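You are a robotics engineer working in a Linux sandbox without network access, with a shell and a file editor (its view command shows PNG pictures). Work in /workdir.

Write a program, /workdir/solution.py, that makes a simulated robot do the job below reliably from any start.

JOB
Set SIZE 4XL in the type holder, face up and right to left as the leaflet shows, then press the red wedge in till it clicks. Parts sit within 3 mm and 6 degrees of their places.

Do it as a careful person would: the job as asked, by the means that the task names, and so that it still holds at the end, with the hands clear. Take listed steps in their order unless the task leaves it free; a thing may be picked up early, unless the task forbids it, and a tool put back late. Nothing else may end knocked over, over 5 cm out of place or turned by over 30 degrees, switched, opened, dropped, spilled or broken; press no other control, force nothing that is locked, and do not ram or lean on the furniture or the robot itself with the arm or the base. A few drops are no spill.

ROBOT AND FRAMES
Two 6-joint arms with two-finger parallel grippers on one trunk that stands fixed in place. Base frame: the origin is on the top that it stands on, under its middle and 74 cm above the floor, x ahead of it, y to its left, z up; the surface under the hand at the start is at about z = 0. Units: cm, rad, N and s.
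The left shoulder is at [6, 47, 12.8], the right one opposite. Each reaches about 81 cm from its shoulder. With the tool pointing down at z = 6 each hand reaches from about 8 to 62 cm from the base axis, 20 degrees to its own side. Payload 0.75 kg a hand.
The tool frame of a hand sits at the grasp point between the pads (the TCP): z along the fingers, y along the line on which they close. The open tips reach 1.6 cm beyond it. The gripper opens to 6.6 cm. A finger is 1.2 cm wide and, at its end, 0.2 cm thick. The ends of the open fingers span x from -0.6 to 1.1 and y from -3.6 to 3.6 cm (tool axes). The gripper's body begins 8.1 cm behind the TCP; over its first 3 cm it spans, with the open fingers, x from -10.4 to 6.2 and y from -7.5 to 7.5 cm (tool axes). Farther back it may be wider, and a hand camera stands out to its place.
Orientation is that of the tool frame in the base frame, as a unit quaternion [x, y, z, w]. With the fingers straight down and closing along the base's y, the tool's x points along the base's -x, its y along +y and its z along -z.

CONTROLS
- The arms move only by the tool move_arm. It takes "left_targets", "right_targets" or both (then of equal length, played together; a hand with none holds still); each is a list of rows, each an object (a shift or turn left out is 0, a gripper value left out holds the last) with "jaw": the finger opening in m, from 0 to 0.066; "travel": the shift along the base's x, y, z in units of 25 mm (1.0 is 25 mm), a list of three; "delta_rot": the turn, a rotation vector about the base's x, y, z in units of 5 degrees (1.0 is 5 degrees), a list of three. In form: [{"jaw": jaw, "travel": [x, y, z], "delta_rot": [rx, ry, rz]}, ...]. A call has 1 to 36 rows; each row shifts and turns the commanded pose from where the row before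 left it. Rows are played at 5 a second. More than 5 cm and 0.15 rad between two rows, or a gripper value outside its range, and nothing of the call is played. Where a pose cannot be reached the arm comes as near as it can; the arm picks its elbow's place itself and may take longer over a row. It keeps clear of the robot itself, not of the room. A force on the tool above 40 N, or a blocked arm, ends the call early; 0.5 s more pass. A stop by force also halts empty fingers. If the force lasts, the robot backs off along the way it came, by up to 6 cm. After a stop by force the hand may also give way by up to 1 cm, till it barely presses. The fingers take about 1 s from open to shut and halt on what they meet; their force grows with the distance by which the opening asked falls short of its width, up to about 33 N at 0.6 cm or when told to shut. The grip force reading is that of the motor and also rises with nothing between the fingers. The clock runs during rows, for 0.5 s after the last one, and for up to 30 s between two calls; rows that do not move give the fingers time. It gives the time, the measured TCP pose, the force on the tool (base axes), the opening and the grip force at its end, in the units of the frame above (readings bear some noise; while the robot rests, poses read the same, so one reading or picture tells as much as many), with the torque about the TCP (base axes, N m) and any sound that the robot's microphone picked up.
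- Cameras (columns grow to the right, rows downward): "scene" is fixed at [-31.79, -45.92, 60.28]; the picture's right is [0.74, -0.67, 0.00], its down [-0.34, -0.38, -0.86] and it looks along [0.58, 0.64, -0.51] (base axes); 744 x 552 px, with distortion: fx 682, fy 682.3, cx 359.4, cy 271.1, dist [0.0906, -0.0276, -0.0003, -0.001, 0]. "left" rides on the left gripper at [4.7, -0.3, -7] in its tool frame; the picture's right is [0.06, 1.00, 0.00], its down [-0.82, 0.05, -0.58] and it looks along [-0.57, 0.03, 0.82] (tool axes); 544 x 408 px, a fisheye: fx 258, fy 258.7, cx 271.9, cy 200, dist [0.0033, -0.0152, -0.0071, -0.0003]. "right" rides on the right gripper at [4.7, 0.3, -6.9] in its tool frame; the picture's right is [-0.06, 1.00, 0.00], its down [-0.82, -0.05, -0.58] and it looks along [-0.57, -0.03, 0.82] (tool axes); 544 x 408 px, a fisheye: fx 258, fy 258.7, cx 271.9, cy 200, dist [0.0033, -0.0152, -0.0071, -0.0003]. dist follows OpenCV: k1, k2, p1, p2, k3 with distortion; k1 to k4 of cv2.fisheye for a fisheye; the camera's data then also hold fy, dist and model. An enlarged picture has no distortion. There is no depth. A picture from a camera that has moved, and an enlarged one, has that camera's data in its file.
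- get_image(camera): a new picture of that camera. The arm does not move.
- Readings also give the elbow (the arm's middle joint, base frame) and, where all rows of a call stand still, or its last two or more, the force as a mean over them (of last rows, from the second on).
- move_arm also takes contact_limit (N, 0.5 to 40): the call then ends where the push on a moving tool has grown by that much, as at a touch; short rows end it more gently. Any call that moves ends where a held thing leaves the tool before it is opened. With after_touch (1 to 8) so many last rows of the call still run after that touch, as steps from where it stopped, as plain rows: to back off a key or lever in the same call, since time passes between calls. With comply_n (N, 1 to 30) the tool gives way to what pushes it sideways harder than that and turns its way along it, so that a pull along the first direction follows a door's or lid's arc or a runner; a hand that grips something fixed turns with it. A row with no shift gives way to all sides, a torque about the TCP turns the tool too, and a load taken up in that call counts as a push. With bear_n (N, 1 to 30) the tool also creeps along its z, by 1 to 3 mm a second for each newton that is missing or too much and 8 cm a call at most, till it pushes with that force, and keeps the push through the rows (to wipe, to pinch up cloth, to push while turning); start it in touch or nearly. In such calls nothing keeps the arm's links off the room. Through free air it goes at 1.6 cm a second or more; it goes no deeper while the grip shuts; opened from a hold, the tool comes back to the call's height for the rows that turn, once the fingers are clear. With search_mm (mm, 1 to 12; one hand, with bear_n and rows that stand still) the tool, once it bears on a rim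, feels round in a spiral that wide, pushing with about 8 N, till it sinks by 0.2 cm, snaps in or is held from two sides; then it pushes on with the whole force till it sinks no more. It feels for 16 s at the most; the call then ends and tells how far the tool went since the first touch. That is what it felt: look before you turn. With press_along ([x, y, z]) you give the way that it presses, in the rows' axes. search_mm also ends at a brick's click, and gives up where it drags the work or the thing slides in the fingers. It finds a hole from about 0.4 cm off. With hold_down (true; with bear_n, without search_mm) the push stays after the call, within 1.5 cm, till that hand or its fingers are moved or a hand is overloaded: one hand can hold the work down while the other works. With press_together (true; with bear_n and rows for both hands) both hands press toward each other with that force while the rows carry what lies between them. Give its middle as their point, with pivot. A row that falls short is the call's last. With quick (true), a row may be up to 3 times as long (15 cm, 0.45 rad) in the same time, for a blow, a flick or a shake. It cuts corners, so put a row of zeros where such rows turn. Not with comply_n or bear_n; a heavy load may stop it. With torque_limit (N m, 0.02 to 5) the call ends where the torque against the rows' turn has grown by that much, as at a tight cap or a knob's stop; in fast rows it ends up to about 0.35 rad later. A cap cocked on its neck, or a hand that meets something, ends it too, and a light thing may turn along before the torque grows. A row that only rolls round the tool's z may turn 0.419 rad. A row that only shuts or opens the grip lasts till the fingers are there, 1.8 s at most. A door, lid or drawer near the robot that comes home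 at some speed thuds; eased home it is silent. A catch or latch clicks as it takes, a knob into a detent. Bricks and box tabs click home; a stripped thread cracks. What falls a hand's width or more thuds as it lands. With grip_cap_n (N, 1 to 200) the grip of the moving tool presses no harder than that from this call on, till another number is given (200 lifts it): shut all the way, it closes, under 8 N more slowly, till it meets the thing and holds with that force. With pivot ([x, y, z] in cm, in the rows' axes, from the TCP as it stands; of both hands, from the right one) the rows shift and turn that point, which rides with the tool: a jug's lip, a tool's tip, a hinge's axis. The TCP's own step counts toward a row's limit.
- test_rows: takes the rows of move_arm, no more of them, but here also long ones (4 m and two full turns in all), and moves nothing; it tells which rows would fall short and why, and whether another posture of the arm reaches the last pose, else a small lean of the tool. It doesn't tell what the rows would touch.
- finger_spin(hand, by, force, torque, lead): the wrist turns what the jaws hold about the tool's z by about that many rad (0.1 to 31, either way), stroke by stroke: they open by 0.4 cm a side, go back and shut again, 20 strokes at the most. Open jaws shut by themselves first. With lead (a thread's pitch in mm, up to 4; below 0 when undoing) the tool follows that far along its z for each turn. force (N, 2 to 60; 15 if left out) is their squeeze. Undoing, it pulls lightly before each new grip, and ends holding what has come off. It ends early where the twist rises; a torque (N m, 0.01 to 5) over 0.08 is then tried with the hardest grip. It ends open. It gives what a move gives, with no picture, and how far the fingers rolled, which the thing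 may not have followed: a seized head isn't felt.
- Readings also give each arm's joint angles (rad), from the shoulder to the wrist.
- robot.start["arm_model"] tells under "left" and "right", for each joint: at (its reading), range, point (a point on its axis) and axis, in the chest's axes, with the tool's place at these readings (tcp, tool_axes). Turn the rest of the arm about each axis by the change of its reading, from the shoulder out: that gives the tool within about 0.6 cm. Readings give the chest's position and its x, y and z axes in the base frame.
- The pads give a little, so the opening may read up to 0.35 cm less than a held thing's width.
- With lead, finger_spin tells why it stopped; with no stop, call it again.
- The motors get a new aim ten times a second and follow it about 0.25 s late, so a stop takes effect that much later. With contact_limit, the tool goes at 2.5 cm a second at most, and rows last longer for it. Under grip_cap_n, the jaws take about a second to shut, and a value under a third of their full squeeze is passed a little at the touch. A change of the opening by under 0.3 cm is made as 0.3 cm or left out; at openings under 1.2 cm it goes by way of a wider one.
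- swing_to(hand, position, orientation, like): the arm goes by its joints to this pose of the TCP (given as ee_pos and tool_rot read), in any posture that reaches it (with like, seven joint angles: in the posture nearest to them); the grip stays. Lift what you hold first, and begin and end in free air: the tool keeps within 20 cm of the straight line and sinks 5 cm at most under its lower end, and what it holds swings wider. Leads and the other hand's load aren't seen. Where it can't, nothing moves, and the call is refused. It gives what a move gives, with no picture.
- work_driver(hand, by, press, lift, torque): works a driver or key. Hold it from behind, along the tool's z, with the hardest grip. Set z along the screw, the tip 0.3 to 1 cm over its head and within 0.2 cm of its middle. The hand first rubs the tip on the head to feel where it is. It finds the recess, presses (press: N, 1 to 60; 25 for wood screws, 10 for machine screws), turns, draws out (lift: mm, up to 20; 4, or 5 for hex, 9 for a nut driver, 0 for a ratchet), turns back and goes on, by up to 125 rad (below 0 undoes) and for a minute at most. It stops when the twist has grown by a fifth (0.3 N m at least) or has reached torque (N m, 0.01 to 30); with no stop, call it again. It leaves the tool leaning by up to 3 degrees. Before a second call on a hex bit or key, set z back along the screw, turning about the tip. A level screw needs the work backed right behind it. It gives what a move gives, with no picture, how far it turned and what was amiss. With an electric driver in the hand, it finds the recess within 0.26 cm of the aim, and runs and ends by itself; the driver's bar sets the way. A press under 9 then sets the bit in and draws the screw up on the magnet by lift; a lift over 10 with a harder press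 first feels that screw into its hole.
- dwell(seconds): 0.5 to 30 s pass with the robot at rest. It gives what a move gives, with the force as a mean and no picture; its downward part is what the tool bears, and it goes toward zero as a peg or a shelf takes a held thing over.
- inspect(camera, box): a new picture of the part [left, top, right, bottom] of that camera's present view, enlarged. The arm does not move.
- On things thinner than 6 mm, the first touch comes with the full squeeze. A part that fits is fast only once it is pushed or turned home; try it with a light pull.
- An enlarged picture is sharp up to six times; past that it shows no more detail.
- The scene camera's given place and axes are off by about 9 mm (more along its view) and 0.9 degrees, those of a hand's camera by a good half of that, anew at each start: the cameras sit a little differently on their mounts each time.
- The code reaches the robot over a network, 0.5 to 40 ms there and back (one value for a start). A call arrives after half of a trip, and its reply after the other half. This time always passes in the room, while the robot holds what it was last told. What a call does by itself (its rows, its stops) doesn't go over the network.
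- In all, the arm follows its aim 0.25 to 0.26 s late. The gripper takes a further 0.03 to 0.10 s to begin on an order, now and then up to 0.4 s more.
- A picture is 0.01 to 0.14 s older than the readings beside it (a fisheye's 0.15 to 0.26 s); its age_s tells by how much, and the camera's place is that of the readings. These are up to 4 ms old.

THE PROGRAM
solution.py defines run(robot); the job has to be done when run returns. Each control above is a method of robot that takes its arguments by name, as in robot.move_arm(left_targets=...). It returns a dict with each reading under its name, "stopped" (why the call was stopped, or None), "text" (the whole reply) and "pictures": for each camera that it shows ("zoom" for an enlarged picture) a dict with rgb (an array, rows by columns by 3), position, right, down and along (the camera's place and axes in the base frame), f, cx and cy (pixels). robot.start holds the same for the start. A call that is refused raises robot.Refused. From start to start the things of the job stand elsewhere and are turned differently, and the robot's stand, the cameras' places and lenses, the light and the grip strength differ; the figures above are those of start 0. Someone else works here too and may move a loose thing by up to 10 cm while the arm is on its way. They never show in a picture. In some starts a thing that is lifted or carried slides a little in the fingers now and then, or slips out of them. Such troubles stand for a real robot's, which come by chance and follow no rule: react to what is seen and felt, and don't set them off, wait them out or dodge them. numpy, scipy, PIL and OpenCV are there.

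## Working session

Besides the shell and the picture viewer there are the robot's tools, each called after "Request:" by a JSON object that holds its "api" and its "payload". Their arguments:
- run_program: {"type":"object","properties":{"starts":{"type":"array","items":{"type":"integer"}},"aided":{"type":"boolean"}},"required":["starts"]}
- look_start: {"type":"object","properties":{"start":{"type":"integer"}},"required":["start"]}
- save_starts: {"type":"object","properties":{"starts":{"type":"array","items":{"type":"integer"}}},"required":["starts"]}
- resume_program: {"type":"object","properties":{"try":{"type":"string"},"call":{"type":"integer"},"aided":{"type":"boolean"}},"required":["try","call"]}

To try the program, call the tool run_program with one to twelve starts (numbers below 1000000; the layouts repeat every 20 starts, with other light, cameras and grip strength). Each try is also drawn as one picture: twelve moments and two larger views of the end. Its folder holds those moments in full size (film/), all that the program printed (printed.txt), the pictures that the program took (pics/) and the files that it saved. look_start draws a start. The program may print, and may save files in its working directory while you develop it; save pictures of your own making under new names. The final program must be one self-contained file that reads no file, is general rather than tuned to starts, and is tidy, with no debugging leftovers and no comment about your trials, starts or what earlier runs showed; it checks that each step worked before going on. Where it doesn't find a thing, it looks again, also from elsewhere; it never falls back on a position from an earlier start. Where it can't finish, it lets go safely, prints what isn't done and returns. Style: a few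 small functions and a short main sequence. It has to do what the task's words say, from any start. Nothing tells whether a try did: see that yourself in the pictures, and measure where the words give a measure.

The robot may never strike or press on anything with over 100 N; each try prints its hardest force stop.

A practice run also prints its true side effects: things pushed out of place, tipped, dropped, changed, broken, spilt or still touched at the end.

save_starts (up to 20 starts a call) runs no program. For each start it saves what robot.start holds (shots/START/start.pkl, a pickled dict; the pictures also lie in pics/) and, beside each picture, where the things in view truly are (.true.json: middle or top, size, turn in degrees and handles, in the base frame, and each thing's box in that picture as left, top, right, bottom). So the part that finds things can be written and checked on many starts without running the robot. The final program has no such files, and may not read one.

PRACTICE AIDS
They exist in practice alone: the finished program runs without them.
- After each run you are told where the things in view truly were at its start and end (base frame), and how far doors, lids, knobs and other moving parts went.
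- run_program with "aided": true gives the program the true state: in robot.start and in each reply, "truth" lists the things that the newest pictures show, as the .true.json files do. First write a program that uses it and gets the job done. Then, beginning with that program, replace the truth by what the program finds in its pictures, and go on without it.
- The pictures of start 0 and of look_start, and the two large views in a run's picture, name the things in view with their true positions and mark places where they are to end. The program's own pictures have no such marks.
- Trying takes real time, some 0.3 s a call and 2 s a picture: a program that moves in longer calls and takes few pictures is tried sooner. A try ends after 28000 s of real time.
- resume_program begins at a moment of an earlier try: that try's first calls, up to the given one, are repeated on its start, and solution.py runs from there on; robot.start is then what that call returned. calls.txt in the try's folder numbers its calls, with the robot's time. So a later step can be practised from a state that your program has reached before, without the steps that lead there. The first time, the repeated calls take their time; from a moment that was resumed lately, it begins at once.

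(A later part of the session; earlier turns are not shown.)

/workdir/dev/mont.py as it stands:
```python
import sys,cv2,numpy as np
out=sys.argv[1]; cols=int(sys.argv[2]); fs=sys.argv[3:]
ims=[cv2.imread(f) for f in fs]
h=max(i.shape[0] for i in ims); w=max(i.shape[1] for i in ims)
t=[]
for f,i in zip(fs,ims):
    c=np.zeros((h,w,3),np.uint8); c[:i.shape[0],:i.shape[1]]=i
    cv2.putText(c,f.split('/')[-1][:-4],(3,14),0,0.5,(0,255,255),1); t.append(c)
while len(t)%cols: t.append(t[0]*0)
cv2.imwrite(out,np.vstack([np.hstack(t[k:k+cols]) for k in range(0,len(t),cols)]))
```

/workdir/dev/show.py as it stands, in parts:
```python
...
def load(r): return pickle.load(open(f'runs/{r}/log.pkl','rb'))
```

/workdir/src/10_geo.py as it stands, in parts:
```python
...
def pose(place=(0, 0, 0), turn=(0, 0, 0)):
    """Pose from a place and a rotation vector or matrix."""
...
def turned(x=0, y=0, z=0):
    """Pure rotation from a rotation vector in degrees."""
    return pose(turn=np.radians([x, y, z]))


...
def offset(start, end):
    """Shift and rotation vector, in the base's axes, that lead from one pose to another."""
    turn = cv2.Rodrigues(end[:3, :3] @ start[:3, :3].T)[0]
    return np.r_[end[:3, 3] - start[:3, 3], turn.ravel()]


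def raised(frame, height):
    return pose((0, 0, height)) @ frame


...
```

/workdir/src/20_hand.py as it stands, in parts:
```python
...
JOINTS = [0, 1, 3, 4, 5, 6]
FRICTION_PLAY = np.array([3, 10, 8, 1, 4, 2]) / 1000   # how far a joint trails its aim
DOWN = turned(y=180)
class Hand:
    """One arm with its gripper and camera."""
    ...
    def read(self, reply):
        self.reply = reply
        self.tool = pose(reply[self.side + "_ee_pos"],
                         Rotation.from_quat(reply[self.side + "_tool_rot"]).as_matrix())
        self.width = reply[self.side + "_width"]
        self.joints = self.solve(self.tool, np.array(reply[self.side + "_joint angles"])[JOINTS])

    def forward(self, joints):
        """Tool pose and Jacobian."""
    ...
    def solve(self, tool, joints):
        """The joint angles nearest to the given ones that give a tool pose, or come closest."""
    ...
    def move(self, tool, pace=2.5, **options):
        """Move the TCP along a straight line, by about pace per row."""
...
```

Request:
{"api": "run_program", "payload": {"starts": [0], "aided": true}}

```text
start 0: the program ran to its end; ended at 244 s after 172 calls; force stops 0; side effects: none; picture: runs/007_start0/film.png
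truly, at the start (base frame, cm): letter s type middle [33.0, -24.3, 1.2], turned -104.0 degrees; letter i type middle [42.0, 26.6, 1.2], turned -101.0 degrees; letter z type middle [18.9, -9.3, 1.2], turned 29.0 degrees; letter e type middle [39.5, 36.1, 1.2], turned 9.0 degrees; blank type middle [39.4, 30.0, 1.0], turned 103.0 degrees; figure four type middle [37.5, -11.5, 1.2], turned 95.0 degrees; letter x type middle [17.9, 35.4, 2.4], turned -108.0 degrees; letter l type middle [28.7, -14.0, 1.2], turned -75.0 degrees; locking wedge middle [15.7, 9.7, 2.0], turned -42.0 degrees; letter t type middle [32.5, -8.3, 2.4], turned -90.0 degrees; type stick middle [32.5, -12.5, 0.9], turned -90.0 degrees; type stick middle [23.0, -12.5, 0.9], turned -90.0 degrees; type stick middle [32.5, 30.5, 0.9], turned -90.0 degrees; sample label middle [39.0, 9.0, 0.1], turned -87.0 degrees; letter m type middle [16.6, 31.4, 2.4], turned -108.0 degrees; type stick middle [16.6, 31.4, 0.9], turned -108.0 degrees
truly, at the end (base frame, cm): letter s type middle [33.0, -24.3, 1.2], turned -104.0 degrees; letter i type middle [42.0, 26.6, 1.2], turned -101.0 degrees; letter z type middle [18.9, -9.3, 1.2], turned 29.0 degrees; letter e type middle [39.5, 36.1, 1.2], turned 9.0 degrees; blank type middle [39.4, 30.0, 1.0], turned 103.0 degrees; figure four type middle [37.5, -11.5, 1.2], turned 95.0 degrees; letter x type middle [17.9, 35.4, 2.4], turned -108.0 degrees; letter l type middle [28.7, -14.0, 1.2], turned -75.0 degrees; locking wedge middle [15.7, 9.7, 2.0], turned -42.0 degrees; type stick middle [23.0, -12.5, 0.9], turned -90.0 degrees; letter m type middle [16.6, 31.4, 2.4], turned -108.0 degrees; type stick middle [16.6, 31.4, 0.9], turned -108.0 degrees; edge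 guide middle [22.2, -43.0, 1.0], turned 0.0 degrees; lower die middle [32.0, -40.3, 3.7], turned -90.0 degrees; type stick middle [32.5, 30.5, 0.9], turned -90.0 degrees; type stick middle [32.5, -12.5, 0.9], turned -90.0 degrees
 1.5
{'stopped': None, 'text': 'left hand would fall short: row 1 (row 1: joint 6 at its end (1 is at the shoulder); short by 6.7 cm and 0.017 rad; no clear posture reaches the last pose from here)', 'left hand would fall short': 'row 1 (row 1: joint 6 at its end (1 is at the shoulder); short by 6.7 cm and 0.017 rad; no clear posture reaches the last pose from here)', 'truth': [{'name': 'letter s type', 'centre': [33.0, -24.3, 1.2], 'size': [1.2, 1.8, 2.3], 'yaw': -104.0, 'tilt': 0, 'foot_top_z': [0.0, 2.3]}, {'name': 'letter i type', 'centre': [42.0, 26.6, 1.2], 'size': [0.8, 1.8, 2.3], 'yaw': -101.0, 'tilt': 0, 'foot_top_z': [0.0, 2.3]}, {'name': 'letter z type', 'centre': [18.9, -9.3, 1.2], 'size': [1.2, 1.8, 2.3], 'yaw': 29.0, 'tilt': 0, 'foot_top_z': [0.0, 2.3]}, {'name': 'letter e type', 'centre': [39.5, 36.1, 1.2], 'size': [1.1, 1.8, 2.3], 'yaw': 9.0, 'tilt': 0, 'foot_top_z': [0.0, 2.3]}, {'name': 'blank type', 'centre': [39.4, 30.0, 1.0], 'size': [1.0, 1.8, 2.0], 'yaw': 103.0, 'tilt': 0, 'foot_top_z': [0.0, 2.0]}, {'name': 'figure four type', 'centre': [37.5, -11.5, 1.2], 'size': [1.3, 1.8, 2.3], 'yaw': 95.0, 'tilt': 0, 'foot_top_z': [0.0, 2.3]}, {'name': 'letter x type', 'centre': [17.9, 35.4, 2.4], 'size': [1.4, 1.8, 2.3], 'yaw': -108.0, 'tilt': 0, 'foot_top_z': [1.2, 3.5]}, {'name': 'letter l type', 'centre': [28.7, -14.0, 1.2], 'size': [1.1, 1.8, 2.3], 'yaw': -75.0, 'tilt': 0, 'foot_top_z': [0.0, 2.3]}, {'name': 'locking wedge', 'centre': [15.7, 9.7, 2.0], 'size': [1.8, 1.8, 4.0], 'yaw': -42.0, 'tilt': 0, 'foot_top_z': [0.0, 4.1]},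 {'name': 'letter t type', 'centre': [32.5, -8.3, 2.4], 'size': [1.4, 1.8, 2.3], 'yaw': -90.0, 'tilt': 0, 'foot_top_z': [1.2, 3.5]}, {'name': 'type stick', 'centre': [23.0, -12.5, 0.9], 'size': [12.6, 4.4, 1.7], 'yaw': -90.0, 'tilt': 0, 'foot_top_z': [0.0, 1.7]}, {'name': 'type stick', 'centre': [32.5, -12.5, 0.9], 'size': [12.6, 4.4, 1.7], 'yaw': -90.0, 'tilt': 0, 'foot_top_z': [0.0, 1.7]}, {'name': 'sample label', 'centre': [39.0, 9.0, 0.1], 'size': [12.5, 4.0, 0.2], 'yaw': -87.0, 'tilt': 0, 'foot_top_z': [0.0, 0.2]}, {'name': 'press ram', 'centre': [32.0, -44.8, 5.8], 'size': [2.3, 2.3, 10.8], 'yaw': -90.0, 'tilt': 0, 'foot_top_z': [0.4, 11.2]}, {'name': 'lower die', 'centre': [32.0, -40.3, 3.7], 'size': [2.0, 2.0, 2.2], 'yaw': -90.0, 'tilt': 0, 'foot_top_z': [2.6, 4.8]}, {'name': 'edge guide', 'centre': [22.2, -43.0, 1.0], 'size': [4.0, 5.2, 2.0], 'yaw': 0.0, 'tilt': 0, 'foot_top_z': [0.0, 2.0]}], 'pictures': {}}
```

```bash
cd /workdir; cut -c1-220 runs/007_start0/printed.txt | head -22; ls runs/007_start0/pics; python dev/mont.py dev/a.png 3 runs/007_start0/pics/*zoom.png; tail -5 runs/007_start0/calls.txt | cut -c1-300
```

```text
[ 0.17 -0.18 -0.25  0.    0.    0.  ]
right  | -0.5 -2.9 0.1 | 0.4 -0.6 3.5 | -0.9 1.1 -0.6 | 0.5 0.4 1.9 | 0.5 0.3 0.6 | 0.3 -0.6 -2.5 | -0.4 -0.2 -3.2 [-0.24  0.08 -0.08]
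  down | -0.1 0.7 2.3 | 0.1 0.7 0.4 | 0.1 -0.6 2.2 | 0.2 -0.4 3.2 | -0.3 -0.3 0.6 | -0.2 0.3 0.4 || -0.5 -0.7 -1.2
right  | -1.2 -0.8 -0.1 | -1.0 -0.8 -0.1 | 1.3 0.1 3.7 | 0.2 0.5 -0.3 | -0.3 -1.0 -2.1 | -0.5 0.7 0.3 | -1.0 -0.9 -4.5 [-0.49  0.16  0.32]
  down | 0.3 -0.1 -3.0 | -0.1 -1.3 -0.9 | 0.0 -1.2 1.3 | 0.3 2.0 1.8 | -0.2 0.0 0.9 | -0.5 -0.5 1.3 || 0.8 -0.3 1.8
right  | -0.2 -1.1 -6.4 | -0.1 0.1 2.3 | -0.1 0.7 0.3 | -1.1 -0.7 -2.5 | -0.1 0.7 3.8 | -0.1 -0.4 -1.5 | 1.0 0.2 3.1 [ 0.24 -0.41  0.16]
  down | 0.2 0.4 0.9 | 0.4 0.2 1.2 | -0.4 0.6 -1.0 | -1.4 -1.7 0.1 | 0.9 0.5 2.0 | 0.8 -0.0 -4.5 || -0.9 -0.6 -2.7
right  | 1.7 -0.1 -9.5 | 0.3 0.6 -1.8 | -0.7 -0.4 1.5 | 0.1 -0.1 1.4 | -0.6 -1.0 -2.5 | 0.0 -0.7 2.5 | 0.9 1.1 5.2 [ 0.65 -0.   -0.16]
  down | -0.5 -1.0 2.5 | 1.1 1.0 0.4 | 2.1 -1.3 -2.5 | -1.0 -0.4 -0.9 | 0.1 -0.6 0.8 | 0.4 0.6 -0.0 || -0.7 -0.4 -2.5
right  | 1.1 -0.0 -5.1 | 0.9 -0.9 -0.3 | 0.2 0.9 0.5 | -1.3 -3.1 -0.2 | -0.3 -1.0 3.6 | 0.3 0.5 -0.1 | 0.3 0.5 -0.6 [0.   0.   0.08]
  down | -0.5 0.1 -0.5 | -1.2 -1.5 -3.2 | 0.2 -1.0 -0.9 | 0.1 0.3 1.2 | 0.4 0.5 0.3 | -1.0 0.1 -0.5 || 0.0 -0.5 0.3
left  | -0.6 0.7 -4.2 | 0.0 -0.1 -2.0 | 0.0 0.4 4.2 | 0.3 0.4 0.0 | 0.3 0.4 -0.3 | 1.4 -1.7 0.3 | -2.1 1.1 -6.5 [ 0.57  0.89 -0.49]
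  down | 0.1 -0.4 0.9 | -0.4 0.2 0.4 | 0.2 -0.2 0.2 | -1.0 1.1 -1.6 | -0.6 -0.3 5.4 | -0.3 0.6 -2.0 || -0.3 0.0 1.7
left  | -3.7 0.3 -3.0 | -0.0 -1.4 2.5 | -0.1 1.1 -1.3 | 0.6 -0.4 2.9 | -0.1 0.6 -0.9 | 0.7 -1.0 4.2 | -0.9 0.4 -4.3 [-0.16  0.32 -0.08]
  down | 0.1 -0.3 -0.6 | -0.4 0.7 -1.2 | 0.7 -0.5 -0.7 | -0.4 2.1 1.4 | -0.1 -1.2 -0.1 | 0.1 -0.7 1.0 || 0.4 0.4 -0.3
left  | 0.0 1.3 -4.1 | 0.1 -0.1 1.4 | 0.1 -0.4 2.1 | 0.3 0.5 -0.3 | 0.1 0.1 -0.4 | -0.6 0.1 1.8 | -0.3 -0.5 2.5 [-0.41  0.08  0.32]
  down | 0.0 0.5 -1.4 | 0.3 0.1 -1.7 | -0.1 -0.7 -0.0 | -0.6 -0.4 -0.9 | -0.6 0.0 0.2 | 1.5 0.5 -0.2 || -0.1 -0.3 -0.8
left  | -2.3 -0.0 -5.2 | 0.5 1.0 0.1 | 0.3 -0.4 1.0 | 0.6 -0.7 1.6 | -0.4 -0.1 1.9 | -0.5 0.1 1.9 | -0.2 -0.4 1.9 [-0.32 -0.    0.16]
  down | -0.0 0.9 -0.9 | 0.4 0.9 -0.1 | -0.2 0.4 -0.9 | 0.6 0.3 -1.0 | -0.0 0.1 -2.7 | -0.4 -0.1 -0.5 || -0.5 -1.3 1.8
left  | -1.1 2.1 -4.0 | 1.1 -1.0 2.1 | 0.4 -0.6 1.6 | -0.7 1.6 0.7 | -0.5 -1.3 0.2 | 0.7 0.9 0.4 | 1.1 -1.4 0.5 [-0.49  0.    0.16]
  down | 0.1 0.4 -0.1 | -0.2 -0.1 0.5 | -0.3 -0.2 -4.2 | -0.3 -0.3 3.2 | -0.6 0.6 -4.4 | 0.3 -0.5 2.5 || 0.5 0.5 1.5
{'stopped': None, 'text': 'left hand would fall short: row 1 (row 1: joint 6 at its end (1 is at the shoulder); short by 6.7 cm and 0.017 rad; no clear posture reaches the last pose from here)', 'left hand would fall sho
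000_left.json
000_left.png
000_right.json
000_right.png
000_scene.json
000_scene.png
195_zoom.json
195_zoom.png
197_zoom.json
197_zoom.png
199_zoom.json
199_zoom.png
168 239.1 s inspect
169 241.4 s move_arm
170 241.4 s inspect
171 243.8 s move_arm
172 243.8 s inspect
```

View /workdir/dev/a.png

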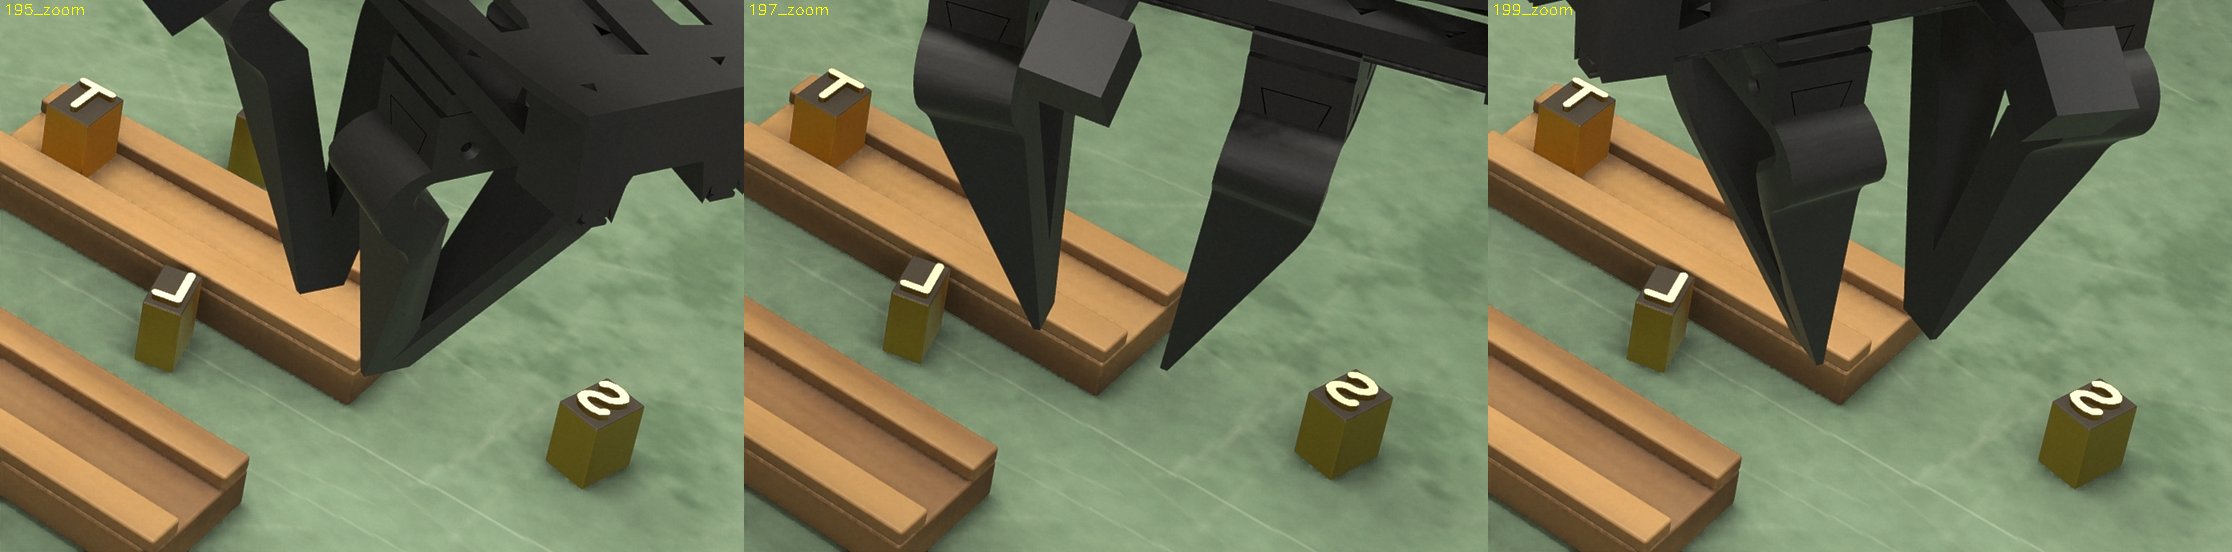

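```bash
cd /workdir; cat > dev/exp2.py <<'E'

import pickle
def run(robot):
    global FRICTION_PLAY
    L,R=Hand(robot,'left'),Hand(robot,'right')
    L.move(pose((22,36,24))@DOWN)
    h=R; h.move(pose((25,0,16))@turned(z=90)@DOWN)
    out=[]
    def step(d,n=1,rest=1):
        a=h.forward(h.joints)[0]; b=h.forward(h.joints+d)[0]; s=offset(a,b)/n
        q0=h.joints
        h.read(robot.move_arm(right_targets=[{"travel": list(s[:3] / 2.5), "delta_rot": list(np.degrees(s[3:]) / 5)}]*n+[{'travel':[0,0,0]}]*rest))
        out.append((d,h.joints-q0,n,rest,np.array(h.reply['right_joint angles'])[JOINTS],h.reply['right_force']))
    for j in range(5):
        for s in [1]*16+[0,0]+[-1]*22+[0,0]+[1]*14:
            step(np.eye(6)[j]*s*(0.002 if j in(1,2) else 0.001))
    pickle.dump(out,open('log.pkl','wb'))
E
cat src/10_geo.py src/20_hand.py dev/exp2.py > solution.py
```

```text
(no output)
```

Request:
{"api": "run_program", "payload": {"starts": [0]}}

```text
start 0: the program ran to its end; ended at 261 s after 282 calls; force stops 0; side effects: none; picture: runs/008_start0/film.png
truly, at the start (base frame, cm): letter s type middle [33.0, -24.3, 1.2], turned -104.0 degrees; letter i type middle [42.0, 26.6, 1.2], turned -101.0 degrees; letter z type middle [18.9, -9.3, 1.2], turned 29.0 degrees; letter e type middle [39.5, 36.1, 1.2], turned 9.0 degrees; blank type middle [39.4, 30.0, 1.0], turned 103.0 degrees; figure four type middle [37.5, -11.5, 1.2], turned 95.0 degrees; letter x type middle [17.9, 35.4, 2.4], turned -108.0 degrees; letter l type middle [28.7, -14.0, 1.2], turned -75.0 degrees; locking wedge middle [15.7, 9.7, 2.0], turned -42.0 degrees; letter t type middle [32.5, -8.3, 2.4], turned -90.0 degrees; type stick middle [32.5, -12.5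, 0.9], turned -90.0 degrees; type stick middle [23.0, -12.5, 0.9], turned -90.0 degrees; type stick middle [32.5, 30.5, 0.9], turned -90.0 degrees; sample label middle [39.0, 9.0, 0.1], turned -87.0 degrees; letter m type middle [16.6, 31.4, 2.4], turned -108.0 degrees; type stick middle [16.6, 31.4, 0.9], turned -108.0 degrees
truly, at the end (base frame, cm): letter s type middle [33.0, -24.3, 1.2], turned -104.0 degrees; letter i type middle [42.0, 26.6, 1.2], turned -101.0 degrees; letter z type middle [18.9, -9.3, 1.2], turned 29.0 degrees; letter e type middle [39.5, 36.1, 1.2], turned 9.0 degrees; blank type middle [39.4, 30.0, 1.0], turned 103.0 degrees; figure four type middle [37.5, -11.5, 1.2], turned 95.0 degrees; letter x type middle [17.9, 35.4, 2.4], turned -108.0 degrees; letter l type middle [28.7, -14.0, 1.2], turned -75.0 degrees; locking wedge middle [15.7, 9.7, 2.0], turned -42.0 degrees; letter t type middle [32.5, -8.3, 2.4], turned -90.0 degrees; type stick middle [23.0, -12.5, 0.9], turned -90.0 degrees; type stick middle [32.5, -12.5, 0.9], turned -90.0 degrees; sample label middle [39.0, 9.0, 0.1], turned -87.0 degrees; letter m type middle [16.6, 31.4, 2.4], turned -108.0 degrees; type stick middle [16.6, 31.4, 0.9], turned -108.0 degrees; type stick middle [32.5, 30.5, 0.9], turned -90.0 degrees
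```

```bash
cd /workdir; python - <<'E'
import pickle,numpy as np
np.set_printoptions(linewidth=250,suppress=True,precision=1)
o=pickle.load(open('runs/008_start0/log.pkl','rb'))
for j in range(5):
    s=o[56*j:56*j+56]; d=np.array([x[0] for x in s])*1e3; a=np.array([x[1] for x in s])*1e3
    print('joint',j); print(' '.join('%.1f'%x for x in a[:,j])); print('lag',' '.join('%.0f'%x for x in np.cumsum(d[:,j]-a[:,j]))); print('others rms',a.std(0))
E
```

```text
joint 0
-1.0 2.4 0.0 0.1 0.3 2.2 -0.4 3.3 1.0 0.5 1.1 1.2 1.5 1.7 0.4 -0.0 0.2 -0.0 0.2 0.0 0.0 -0.1 0.1 -1.1 -0.0 -0.1 -0.8 -0.2 -0.0 -2.4 0.2 -3.2 -1.7 -0.2 -0.8 -0.4 -0.6 -1.5 -1.3 -1.2 -0.0 -0.4 -0.1 -0.2 0.1 0.1 -0.7 0.1 0.2 1.9 0.8 1.6 1.9 1.1 -0.2 1.1
lag 2 1 2 3 3 2 3 1 1 2 2 1 1 0 1 2 2 2 0 -1 -2 -3 -4 -4 -5 -5 -6 -6 -7 -6 -7 -5 -4 -5 -5 -6 -6 -6 -6 -5 -5 -5 -4 -3 -2 -1 1 2 3 2 2 1 0 0 2 1
others rms [1.1 1.  1.6 1.  2.1 1.4]
joint 1
-0.1 -1.3 -0.3 0.9 0.3 -0.9 2.4 4.4 -0.0 1.9 0.4 1.7 0.2 2.0 0.6 3.8 0.0 0.0 1.9 0.0 4.0 0.4 -0.0 -0.0 0.0 -0.2 -0.6 -0.9 -0.3 -0.1 -2.0 1.8 -1.6 0.7 -0.6 -0.0 -1.0 -5.8 -2.4 -0.2 0.4 -0.2 0.0 -1.7 -0.0 -1.5 0.9 -0.4 0.0 0.2 -1.4 0.4 -0.0 2.5 0.4 -1.0
lag 2 5 8 9 11 14 13 11 13 13 14 15 16 17 18 16 16 16 12 10 4 2 -0 -2 -4 -6 -7 -9 -10 -12 -12 -16 -16 -19 -21 -23 -24 -20 -19 -21 -22 -22 -20 -16 -14 -10 -9 -7 -5 -3 0 2 4 4 5 8
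others rms [0.4 1.6 2.  0.9 3.2 0.9]
joint 2
0.3 6.6 4.2 0.8 1.0 -0.3 -2.1 5.5 5.0 0.6 4.6 3.5 1.9 10.3 -0.7 -1.0 -1.3 2.3 -1.6 -1.9 -0.7 -4.7 -1.0 4.1 -8.2 -0.4 -2.0 -6.3 -5.1 -1.0 -3.7 2.6 -9.3 2.6 -0.4 -1.3 -1.1 -1.7 -11.0 -1.4 -0.7 3.0 -1.7 2.2 8.5 0.3 6.0 -2.7 2.7 -0.3 -0.0 0.5 1.0 10.2 2.0 2.2
lag 2 -3 -5 -4 -3 -1 4 0 -3 -2 -4 -6 -6 -14 -11 -8 -7 -9 -10 -10 -11 -8 -9 -15 -9 -11 -11 -7 -4 -5 -3 -7 -0 -5 -6 -7 -8 -8 1 0 1 -2 2 1 -5 -3 -7 -3 -3 -1 1 2 3 -5 -5 -5
others rms [0.4 1.1 4.1 1.1 3.4 0.7]
joint 3
-0.0 0.0 0.0 0.0 2.6 0.0 0.0 4.5 0.0 2.6 0.0 0.0 0.0 0.0 0.0 7.0 0.0 0.0 0.0 0.0 -0.0 0.0 0.0 -7.0 -0.0 -0.0 0.0 0.0 -0.0 0.0 -0.0 -0.0 0.0 -0.0 -8.9 0.0 -0.0 0.0 0.0 -0.0 -0.0 -0.0 0.0 -0.0 -0.0 -0.8 0.0 -1.1 -0.0 -0.0 0.0 0.0 8.9 0.0 0.0 0.0
lag 1 2 3 4 2 3 4 1 2 0 1 2 3 4 5 -1 -1 -1 -2 -3 -4 -5 -6 0 -1 -2 -3 -4 -5 -6 -7 -8 -9 -10 -2 -3 -4 -5 -6 -7 -7 -7 -6 -5 -4 -2 -1 1 2 3 4 5 -3 -2 -1 0
others rms [0.3 0.4 0.7 2.3 0.7 0.5]
joint 4
-0.1 2.7 -2.6 0.3 7.0 -0.0 0.0 0.0 0.0 -0.4 4.8 -0.1 0.0 0.0 0.0 0.0 -0.4 0.0 0.0 -0.3 2.6 -0.1 -0.3 0.6 0.6 1.4 -2.0 0.7 0.3 0.7 0.3 -3.6 -0.2 0.3 -4.7 0.3 0.7 0.4 -4.2 -1.5 0.0 0.4 -0.0 -3.4 -0.6 3.8 -0.6 -1.1 -0.8 0.6 -0.4 -0.3 -0.7 -1.9 4.1 0.0
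lag 1 -1 3 4 -2 -1 -0 1 2 3 -1 0 1 2 3 4 5 5 4 3 -0 -1 -2 -4 -5 -8 -7 -8 -10 -11 -13 -10 -11 -12 -9 -10 -12 -13 -10 -9 -9 -10 -9 -4 -3 -6 -4 -2 -0 0 2 3 5 8 5 6
others rms [0.3 0.9 1.6 0.7 1.9 0.7]
```

```bash
cd /workdir; python - <<'E'
import pickle,numpy as np,sys
np.set_printoptions(linewidth=250,suppress=True,precision=1)
o=pickle.load(open('runs/008_start0/log.pkl','rb'))
from solution import *
class R: start=pickle.load(open('/workdir/shots/0/start.pkl','rb'))
h=Hand(R,'right')
for j in (2,3,4):
  for k in range(56*j+1,56*j+24):
    d,a,_,_,q,F=o[k]; J=h.forward(q)[1]
    print(j,a*1e3,(q-o[k-1][4])*1e3,'cmd mm/mrad',J@d*[10,10,10,1e3,1e3,1e3],'got',J@a*[10,10,10,1e3,1e3,1e3],F)
E
```

```text
2 [ 0.   0.   6.6 -0.  -6.7 -0.1] [ 0.  0.  7.  0. -5.  0.] cmd mm/mrad [-0.1 -0.4 -0.6 -1.9  0.7  0. ] got [-0. -0. -2. -0. -0. -0.] [1.3, 3.4, 1.8]
2 [ 0.3 -0.8  4.2  0.8 -1.5  0.3] [ 0.  0.  3.  0. -2.  0.] cmd mm/mrad [-0.2 -0.4 -0.6 -1.9  0.7  0. ] got [-0.5 -0.4 -0.8 -1.4  1.4 -0. ] [1.2, 3.3, 1.7]
2 [0.3 0.2 0.8 0.8 0.9 0.3] [0. 0. 0. 2. 2. 0.] cmd mm/mrad [-0.2 -0.4 -0.6 -1.9  0.7  0. ] got [-0.4 -0.2 -0.3 -1.4  1.4  0. ] [-0.2, 0.2, 0.5]
2 [-0.1 -0.4  1.  -0.  -0.6 -0.1] [0. 0. 0. 0. 0. 0.] cmd mm/mrad [-0.2 -0.4 -0.6 -1.9  0.7  0. ] got [ 0.  -0.1 -0.1 -0.   0.  -0. ] [-0.1, -0.5, 0.7]
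2 [-0.8  0.9 -0.3  0.5  5.7 -0.7] [0. 0. 2. 0. 5. 0.] cmd mm/mrad [-0.2 -0.4 -0.6 -1.9  0.7  0. ] got [-0.1 -1.1 -0.3 -5.7  2.8  0.1] [-1.5, -3.4, -0.8]
2 [-0.3  1.7 -2.1  0.8  2.3  1.1] [0. 0. 0. 0. 0. 0.] cmd mm/mrad [-0.2 -0.4 -0.6 -1.9  0.7  0. ] got [-0.  -0.  -0.2 -1.5  1.4 -1.4] [1.5, 2.1, 1.0]
2 [ 0.6 -1.5  5.5  0.  -4.   0.5] [ 0.  0.  2.  0. -2.  0.] cmd mm/mrad [-0.2 -0.4 -0.6 -1.9  0.7  0. ] got [-0.4 -0.2 -0.9 -0.  -0.   0. ] [0.8, 2.4, 2.7]
2 [ 0.7  0.4  5.  -1.9 -4.7 -0.9] [ 0.  2.  5.  0. -5.  0.] cmd mm/mrad [-0.2 -0.4 -0.6 -1.9  0.7  0. ] got [-0.  -0.1 -1.7 -1.3 -1.4  1.5] [2.0, 3.4, 2.1]
2 [ 0.2  0.1  0.6 -1.   1.9  0.2] [ 0.  0.  2. -2.  2.  0.] cmd mm/mrad [-0.2 -0.4 -0.6 -1.9  0.7  0. ] got [-0.1 -0.5 -0.2 -2.8 -0.   0.1] [1.0, 0.2, 0.7]
2 [ 0.1  0.3  4.6 -0.3 -0.5  0. ] [0. 0. 3. 0. 0. 0.] cmd mm/mrad [-0.2 -0.4 -0.6 -1.9  0.7  0. ] got [-0.3 -0.8 -1.5 -4.2  1.4  0.1] [0.6, 3.3, 1.9]
2 [-1.4 -1.   3.5  2.6 -1.4 -0. ] [ 0.  0.  4.  0. -2.  0.] cmd mm/mrad [-0.2 -0.4 -0.6 -1.9  0.7  0. ] got [-0.  -0.5 -0.5 -0.1  2.8 -1.5] [2.0, 3.0, 2.4]
2 [ 1.3  1.7  1.9 -1.  -1.   1.3] [ 0.  0.  3.  0. -2.  0.] cmd mm/mrad [-0.2 -0.4 -0.6 -1.9  0.7  0. ] got [-0.5 -0.  -1.4 -2.8 -0.   0.1] [2.0, 4.4, 1.4]
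2 [-0.9 -1.3 10.3  0.7 -7.1 -1. ] [ 0.  0.  9.  0. -5.  0.] cmd mm/mrad [-0.2 -0.4 -0.6 -1.9  0.7  0. ] got [-0.  -0.8 -2.4 -1.4  1.4 -0. ] [2.3, 5.1, 1.5]
2 [ 0.6  0.8 -0.7  0.9 12.5 -2.1] [ 0.  0.  0.  2. 11.  0.] cmd mm/mrad [-0.2 -0.4 -0.6 -1.9  0.7  0. ] got [ -1.3  -2.    0.  -11.3   5.7   2.9] [-1.6, -5.3, -1.7]
2 [ 0.   0.4 -1.   0.1  0.6  2.9] [0. 0. 0. 0. 0. 0.] cmd mm/mrad [-0.2 -0.4 -0.6 -1.9  0.7  0. ] got [ 0.   0.1  0.1 -0.1 -0.1 -2.8] [-1.9, -5.0, -1.3]
2 [-0.1  0.6 -1.3 -0.   0.7 -0.1] [0. 0. 0. 0. 1. 0.] cmd mm/mrad [0. 0. 0. 0. 0. 0.] got [ 0.1  0.1  0.1  0.   0.  -0. ] [-1.8, -4.4, -0.8]
2 [ 0.3 -1.6  2.3 -0.8 -2.6  0.3] [0. 0. 0. 0. 0. 0.] cmd mm/mrad [0. 0. 0. 0. 0. 0.] got [ 0.   0.   0.1  1.4 -1.4  0. ] [-2.0, -3.3, -1.1]
2 [ 0.1  0.4 -1.6  0.   1.3  0.1] [ 0.  0. -2.  0.  0.  0.] cmd mm/mrad [ 0.2  0.4  0.6  1.9 -0.7 -0. ] got [ 0.   0.1  0.3 -0.  -0.   0. ] [-2.8, -7.4, -1.7]
2 [-0.1  0.5 -1.9 -0.   1.4 -0.1] [ 0.  0. -2.  0.  2.  0.] cmd mm/mrad [ 0.2  0.4  0.6  1.9 -0.7 -0. ] got [ 0.1  0.1  0.3 -0.  -0.   0. ] [-1.4, -2.5, -0.6]
2 [ 0.1  0.4 -0.7  0.   0.3  0.1] [0. 0. 0. 0. 0. 0.] cmd mm/mrad [ 0.2  0.4  0.6  1.9 -0.7 -0. ] got [-0.   0.1 -0.   0.  -0.   0. ] [-0.4, -2.4, -0.9]
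2 [-0.8  1.2 -4.7  1.8  2.7 -0.7] [ 0.  0. -3.  0.  0.  0.] cmd mm/mrad [ 0.2  0.4  0.6  1.9 -0.7 -0. ] got [ 0.2  0.4  0.8  1.4  1.4 -0.1] [-2.3, -6.8, -2.2]
2 [ 0.1  0.4 -1.   0.   0.6  0.1] [0. 0. 0. 0. 0. 0.] cmd mm/mrad [ 0.2  0.4  0.6  1.9 -0.7 -0. ] got [-0.   0.1  0.1  0.  -0.   0. ] [-2.2, -6.8, -1.4]
2 [ 0.5 -2.7  4.1 -1.5 -5.1  0.4] [0. 0. 0. 0. 0. 0.] cmd mm/mrad [ 0.2  0.4  0.6  1.9 -0.7 -0. ] got [ 0.1  0.1  0.1  2.8 -2.8  0. ] [-1.3, -2.9, -1.1]
3 [0. 0. 0. 0. 0. 0.] [0. 0. 0. 0. 0. 0.] cmd mm/mrad [-0.2  0.1  0.   0.4  0.9 -0. ] got [0. 0. 0. 0. 0. 0.] [-0.3, -0.5, -0.6]
3 [ 0.2 -0.2  0.3  0.  -0.1  0.2] [0. 0. 0. 0. 0. 0.] cmd mm/mrad [-0.2  0.1  0.   0.4  0.9 -0. ] got [-0.1  0.   0.  -0.   0.   0. ] [0.2, 0.3, -0.9]
3 [0. 0. 0. 0. 0. 0.] [0. 0. 0. 0. 0. 0.] cmd mm/mrad [-0.2  0.1  0.   0.4  0.9 -0. ] got [0. 0. 0. 0. 0. 0.] [-0.6, -1.6, -0.9]
3 [-0.9  1.4 -2.3  2.6  2.  -0.9] [0. 0. 0. 0. 0. 0.] cmd mm/mrad [-0.2  0.1  0.   0.4  0.9 -0. ] got [-0.   0.1 -0.  -0.   2.8 -0.1] [-1.0, -1.2, -0.1]
3 [ 0.2 -0.2 -0.   0.   0.2  0.2] [0. 0. 0. 0. 0. 0.] cmd mm/mrad [-0.2  0.1  0.   0.4  0.9 -0. ] got [-0.1 -0.   0.1  0.   0.   0. ] [-1.0, -2.1, -1.0]
3 [0. 0. 0. 0. 0. 0.] [0. 0. 0. 0. 0. 0.] cmd mm/mrad [-0.2  0.1  0.   0.4  0.9 -0. ] got [0. 0. 0. 0. 0. 0.] [-0.6, -1.4, -1.5]
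3 [ 0.7 -0.5  1.3  4.5 -0.5  0.7] [0. 0. 0. 7. 0. 0.] cmd mm/mrad [-0.2  0.1  0.   0.4  0.9 -0. ] got [-1.2  0.3 -0.1  1.4  4.2 -0.1] [0.0, 1.2, 0.8]
3 [0. 0. 0. 0. 0. 0.] [0. 0. 0. 0. 0. 0.] cmd mm/mrad [-0.2  0.1  0.   0.4  0.9 -0. ] got [0. 0. 0. 0. 0. 0.] [-0.1, -0.3, 0.7]
3 [-1.   1.  -1.2  2.6  1.3 -1. ] [0. 0. 0. 0. 0. 0.] cmd mm/mrad [-0.2  0.1  0.   0.4  0.9 -0. ] got [-0.  -0.  -0.1 -0.   2.8 -0.1] [0.5, 1.2, 0.7]
3 [ 0.2 -0.2  0.3  0.  -0.1  0.2] [0. 0. 0. 0. 0. 0.] cmd mm/mrad [-0.2  0.1  0.   0.4  0.9 -0. ] got [-0.1  0.   0.  -0.   0.   0. ] [1.0, 0.7, 1.0]
3 [0. 0. 0. 0. 0. 0.] [0. 0. 0. 0. 0. 0.] cmd mm/mrad [-0.2  0.1  0.   0.4  0.9 -0. ] got [0. 0. 0. 0. 0. 0.] [0.2, -0.4, 0.1]
3 [0. 0. 0. 0. 0. 0.] [0. 0. 0. 0. 0. 0.] cmd mm/mrad [-0.2  0.1  0.   0.4  0.9 -0. ] got [0. 0. 0. 0. 0. 0.] [0.0, 0.3, -0.7]
3 [ 0.2 -0.2  0.3  0.  -0.1  0.2] [0. 0. 0. 2. 0. 0.] cmd mm/mrad [-0.2  0.1  0.   0.4  0.9 -0. ] got [-0.1  0.  -0.   0.  -0.  -0. ] [0.4, -0.4, -0.1]
3 [0. 0. 0. 0. 0. 0.] [0. 0. 0. 0. 0. 0.] cmd mm/mrad [-0.2  0.1  0.   0.4  0.9 -0. ] got [0. 0. 0. 0. 0. 0.] [-0.5, -1.1, 0.3]
3 [ 0.1  0.6 -0.8  7.   1.6 -2.6] [0. 0. 0. 7. 3. 0.] cmd mm/mrad [-0.2  0.1  0.   0.4  0.9 -0. ] got [-1.4  0.4  0.   1.5  7.1  2.6] [-0.6, -2.1, -1.4]
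3 [ 0.  -0.  -0.3  0.   0.3  0. ] [0. 0. 0. 0. 0. 0.] cmd mm/mrad [0. 0. 0. 0. 0. 0.] got [-0.  -0.   0.1  0.  -0.  -0. ] [-0.7, -2.8, -0.5]
3 [ 0.1  0.4 -0.7  0.   0.3  0.1] [0. 0. 0. 0. 0. 0.] cmd mm/mrad [0. 0. 0. 0. 0. 0.] got [-0.   0.1 -0.   0.  -0.   0. ] [-1.0, -3.3, -1.9]
3 [ 0.  -0.  -0.3  0.   0.3  0. ] [0. 0. 0. 0. 0. 0.] cmd mm/mrad [ 0.2 -0.1 -0.  -0.4 -0.9  0. ] got [-0.  -0.   0.1  0.  -0.  -0. ] [-1.4, -1.5, -1.0]
3 [-0.  0. -0.  0.  0. -0.] [ 0.  0. -2.  0.  0.  0.] cmd mm/mrad [ 0.2 -0.1 -0.  -0.4 -0.9  0. ] got [ 0. -0.  0.  0.  0.  0.] [-0.7, -0.8, -0.3]
3 [-0.2  0.2 -0.3 -0.   0.1 -0.2] [0. 0. 0. 0. 0. 0.] cmd mm/mrad [ 0.2 -0.1 -0.  -0.4 -0.9  0. ] got [ 0.1 -0.  -0.   0.  -0.  -0. ] [-0.4, -0.3, 0.7]
3 [0. 0. 0. 0. 0. 0.] [0. 0. 0. 0. 0. 0.] cmd mm/mrad [ 0.2 -0.1 -0.  -0.4 -0.9  0. ] got [0. 0. 0. 0. 0. 0.] [-0.2, -0.7, -0.8]
3 [0. 0. 0. 0. 0. 0.] [0. 0. 0. 0. 0. 0.] cmd mm/mrad [ 0.2 -0.1 -0.  -0.4 -0.9  0. ] got [0. 0. 0. 0. 0. 0.] [-0.6, -0.7, -0.2]
3 [-0.3 -1.8  2.3 -7.  -1.8  2.4] [ 0.  0.  0. -7.  0.  0.] cmd mm/mrad [ 0.2 -0.1 -0.  -0.4 -0.9  0. ] got [ 1.4 -0.7  0.2 -1.5 -7.1 -2.6] [0.6, 1.3, 1.4]
4 [-0.4  0.8 -1.6  0.8  2.7 -0.4] [0. 0. 0. 0. 1. 0.] cmd mm/mrad [-0.1 -0.2  0.  -0.9  0.4  0. ] got [-0.  -0.2  0.1 -1.4  1.4 -0. ] [-1.8, -4.3, -2.2]
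4 [ 0.3 -1.7  2.4 -0.8 -2.6  0.3] [0. 0. 0. 0. 0. 0.] cmd mm/mrad [-0.1 -0.2  0.  -0.9  0.4  0. ] got [ 0.   0.   0.1  1.4 -1.4  0. ] [-2.1, -4.2, -1.1]
4 [ 0.1  0.4 -0.7  0.   0.3  0.1] [ 0.  0. -2.  0.  0.  0.] cmd mm/mrad [-0.1 -0.2  0.  -0.9  0.4  0. ] got [ 0.   0.1 -0.  -0.  -0.   0. ] [0.8, 1.6, 0.4]
4 [-0.4 -0.5 -0.2  0.5  7.  -0.3] [0. 0. 2. 0. 6. 0.] cmd mm/mrad [-0.1 -0.2  0.  -0.9  0.4  0. ] got [-0.4 -1.3  0.4 -5.7  2.8  0.1] [-1.7, -3.8, -1.9]
4 [ 0.  0.  0. -0. -0.  0.] [ 0.  0. -2.  0.  0.  0.] cmd mm/mrad [-0.1 -0.2  0.  -0.9  0.4  0. ] got [ 0. -0. -0. -0. -0. -0.] [1.4, 1.2, 0.9]
4 [0. 0. 0. 0. 0. 0.] [0. 0. 0. 0. 0. 0.] cmd mm/mrad [-0.1 -0.2  0.  -0.9  0.4  0. ] got [0. 0. 0. 0. 0. 0.] [0.5, 1.7, -0.4]
4 [-0. -0. -0.  0.  0. -0.] [0. 0. 2. 0. 0. 0.] cmd mm/mrad [-0.1 -0.2  0.  -0.9  0.4  0. ] got [-0.  0.  0.  0.  0.  0.] [0.2, 0.7, 0.9]
4 [0. 0. 0. 0. 0. 0.] [0. 0. 0. 0. 0. 0.] cmd mm/mrad [-0.1 -0.2  0.  -0.9  0.4  0. ] got [0. 0. 0. 0. 0. 0.] [0.5, 1.3, 0.1]
4 [ 0.1 -0.6  1.   0.  -0.4  0.1] [0. 0. 0. 0. 0. 0.] cmd mm/mrad [-0.1 -0.2  0.  -0.9  0.4  0. ] got [-0.1 -0.1  0.  -0.   0.   0. ] [0.7, 2.1, -0.2]
4 [ 0.1  1.2 -1.5 -0.4  4.8 -2.7] [0. 0. 0. 0. 3. 0.] cmd mm/mrad [-0.1 -0.2  0.  -0.9  0.4  0. ] got [-0.2 -0.6 -0.1 -4.2  1.5  2.9] [0.2, -1.7, -0.9]
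4 [ 0.1 -0.6  0.7  0.  -0.1  0.1] [0. 0. 0. 0. 0. 0.] cmd mm/mrad [-0.1 -0.2  0.  -0.9  0.4  0. ] got [-0.1 -0.1  0.1 -0.   0.   0. ] [-1.2, -1.6, -0.2]
4 [0. 0. 0. 0. 0. 0.] [0. 0. 0. 0. 0. 0.] cmd mm/mrad [-0.1 -0.2  0.  -0.9  0.4  0. ] got [0. 0. 0. 0. 0. 0.] [-0.7, -0.9, -1.0]
4 [0. 0. 0. 0. 0. 0.] [0. 0. 0. 0. 0. 0.] cmd mm/mrad [-0.1 -0.2  0.  -0.9  0.4  0. ] got [0. 0. 0. 0. 0. 0.] [0.5, 2.2, 0.3]
4 [0. 0. 0. 0. 0. 0.] [0. 0. 0. 0. 0. 0.] cmd mm/mrad [-0.1 -0.2  0.  -0.9  0.4  0. ] got [0. 0. 0. 0. 0. 0.] [0.6, 0.7, 0.8]
4 [0. 0. 0. 0. 0. 0.] [0. 0. 0. 0. 0. 0.] cmd mm/mrad [-0.1 -0.2  0.  -0.9  0.4  0. ] got [0. 0. 0. 0. 0. 0.] [0.2, 1.6, 0.9]
4 [ 0.2 -0.2  0.6  0.  -0.4  0.2] [0. 0. 0. 0. 0. 0.] cmd mm/mrad [0. 0. 0. 0. 0. 0.] got [-0.1  0.  -0.1 -0.   0.   0. ] [0.3, 0.6, 1.0]
4 [0. 0. 0. 0. 0. 0.] [0. 0. 0. 0. 0. 0.] cmd mm/mrad [0. 0. 0. 0. 0. 0.] got [0. 0. 0. 0. 0. 0.] [0.8, 1.7, -0.1]
4 [0. 0. 0. 0. 0. 0.] [0. 0. 0. 0. 0. 0.] cmd mm/mrad [ 0.1  0.2 -0.   0.9 -0.4 -0. ] got [0. 0. 0. 0. 0. 0.] [0.3, 0.6, 0.5]
4 [-0.   0.   0.3 -0.  -0.3 -0. ] [0. 0. 0. 0. 0. 0.] cmd mm/mrad [ 0.1  0.2 -0.   0.9 -0.4 -0. ] got [ 0.   0.  -0.1 -0.   0.   0. ] [0.0, 1.0, -0.5]
4 [-0.4  1.2 -2.   0.8  2.6 -0.3] [0. 0. 0. 0. 0. 0.] cmd mm/mrad [ 0.1  0.2 -0.   0.9 -0.4 -0. ] got [-0.  -0.1 -0.  -1.4  1.4 -0. ] [1.4, 0.6, -0.1]
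4 [ 0.2 -0.2  0.3  0.  -0.1  0.2] [0. 0. 0. 0. 0. 0.] cmd mm/mrad [ 0.1  0.2 -0.   0.9 -0.4 -0. ] got [-0.1  0.   0.  -0.   0.   0. ] [0.4, 0.3, 1.0]
4 [-0.1 -0.8  1.1 -0.  -0.3 -0.1] [0. 0. 0. 2. 2. 0.] cmd mm/mrad [ 0.1  0.2 -0.   0.9 -0.4 -0. ] got [-0.  -0.2  0.1 -0.  -0.  -0. ] [-2.1, -4.8, -1.9]
4 [ 0.1  0.4 -1.   0.   0.6  0.1] [0. 0. 0. 0. 0. 0.] cmd mm/mrad [ 0.1  0.2 -0.   0.9 -0.4 -0. ] got [-0.   0.1  0.1  0.  -0.   0. ] [-1.5, -4.4, -1.3]
```

```bash
cd /workdir
cat > dev/exp3.py <<'E'

def run(robot):
    np.set_printoptions(precision=2,suppress=True,linewidth=200)
    L,R=Hand(robot,'left'),Hand(robot,'right')
    L.move(pose((22,36,24))@DOWN)
    rng=np.random.default_rng(0)
    def rows(h,steps,rest=1):
        h.read(robot.move_arm(**{h.side+'_targets':[{"travel": list(s[:3] / 2.5), "delta_rot": list(np.degrees(s[3:]) / 5)} for s in steps]+[{'travel':[0,0,0]}]*rest}))
    for h,o in((R,L),(L,R)):
        if h is L: R.move(pose((22,-32,24))@DOWN)
        for k in range(6):
            goal=pose((rng.uniform(20,30),h.sign*rng.uniform(0,25 if k>3 else 4),12))@turned(z=-90*h.sign*(1 if k%2 else -1))@DOWN
            h.move(raised(goal,2)); s=''
            J=h.forward(h.joints)[1]; up=np.linalg.solve(J,[0,0,1,0,0,0])
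            back=np.array([.018,.055,.035,.022,.03,.02])*np.r_[1,np.sign(up[1:3]),1,np.sign(up[4]),1]
            if (J[:2,0]@J[:2,3])>0: back[3]*=-1
            b=J@back
            for i in range(5):
                e=offset(h.tool,goal)
                if i>1: e[3:]*=np.abs(e[3:])>0.008
                rows(h,[(b+e)/2]*2+[0*b]+[-b/4]*4)
                e=offset(goal,h.tool); s+=' | %.1f %.1f %.1f'%tuple(e[:3]*10)
            s+='  down'
            for i in range(3):
                goal=raised(goal,-.4); rows(h,[np.r_[0,0,-.2,0,0,0]]*2); e=offset(goal,h.tool); s+=' | %.1f %.1f %.1f'%tuple(e[:3]*10)
            print(h.side[0],b[:3].round(1),s,np.degrees(e[3:]).round(1))
E
cat src/10_geo.py src/20_hand.py dev/exp3.py > solution.py
```

```text
(no output)
```

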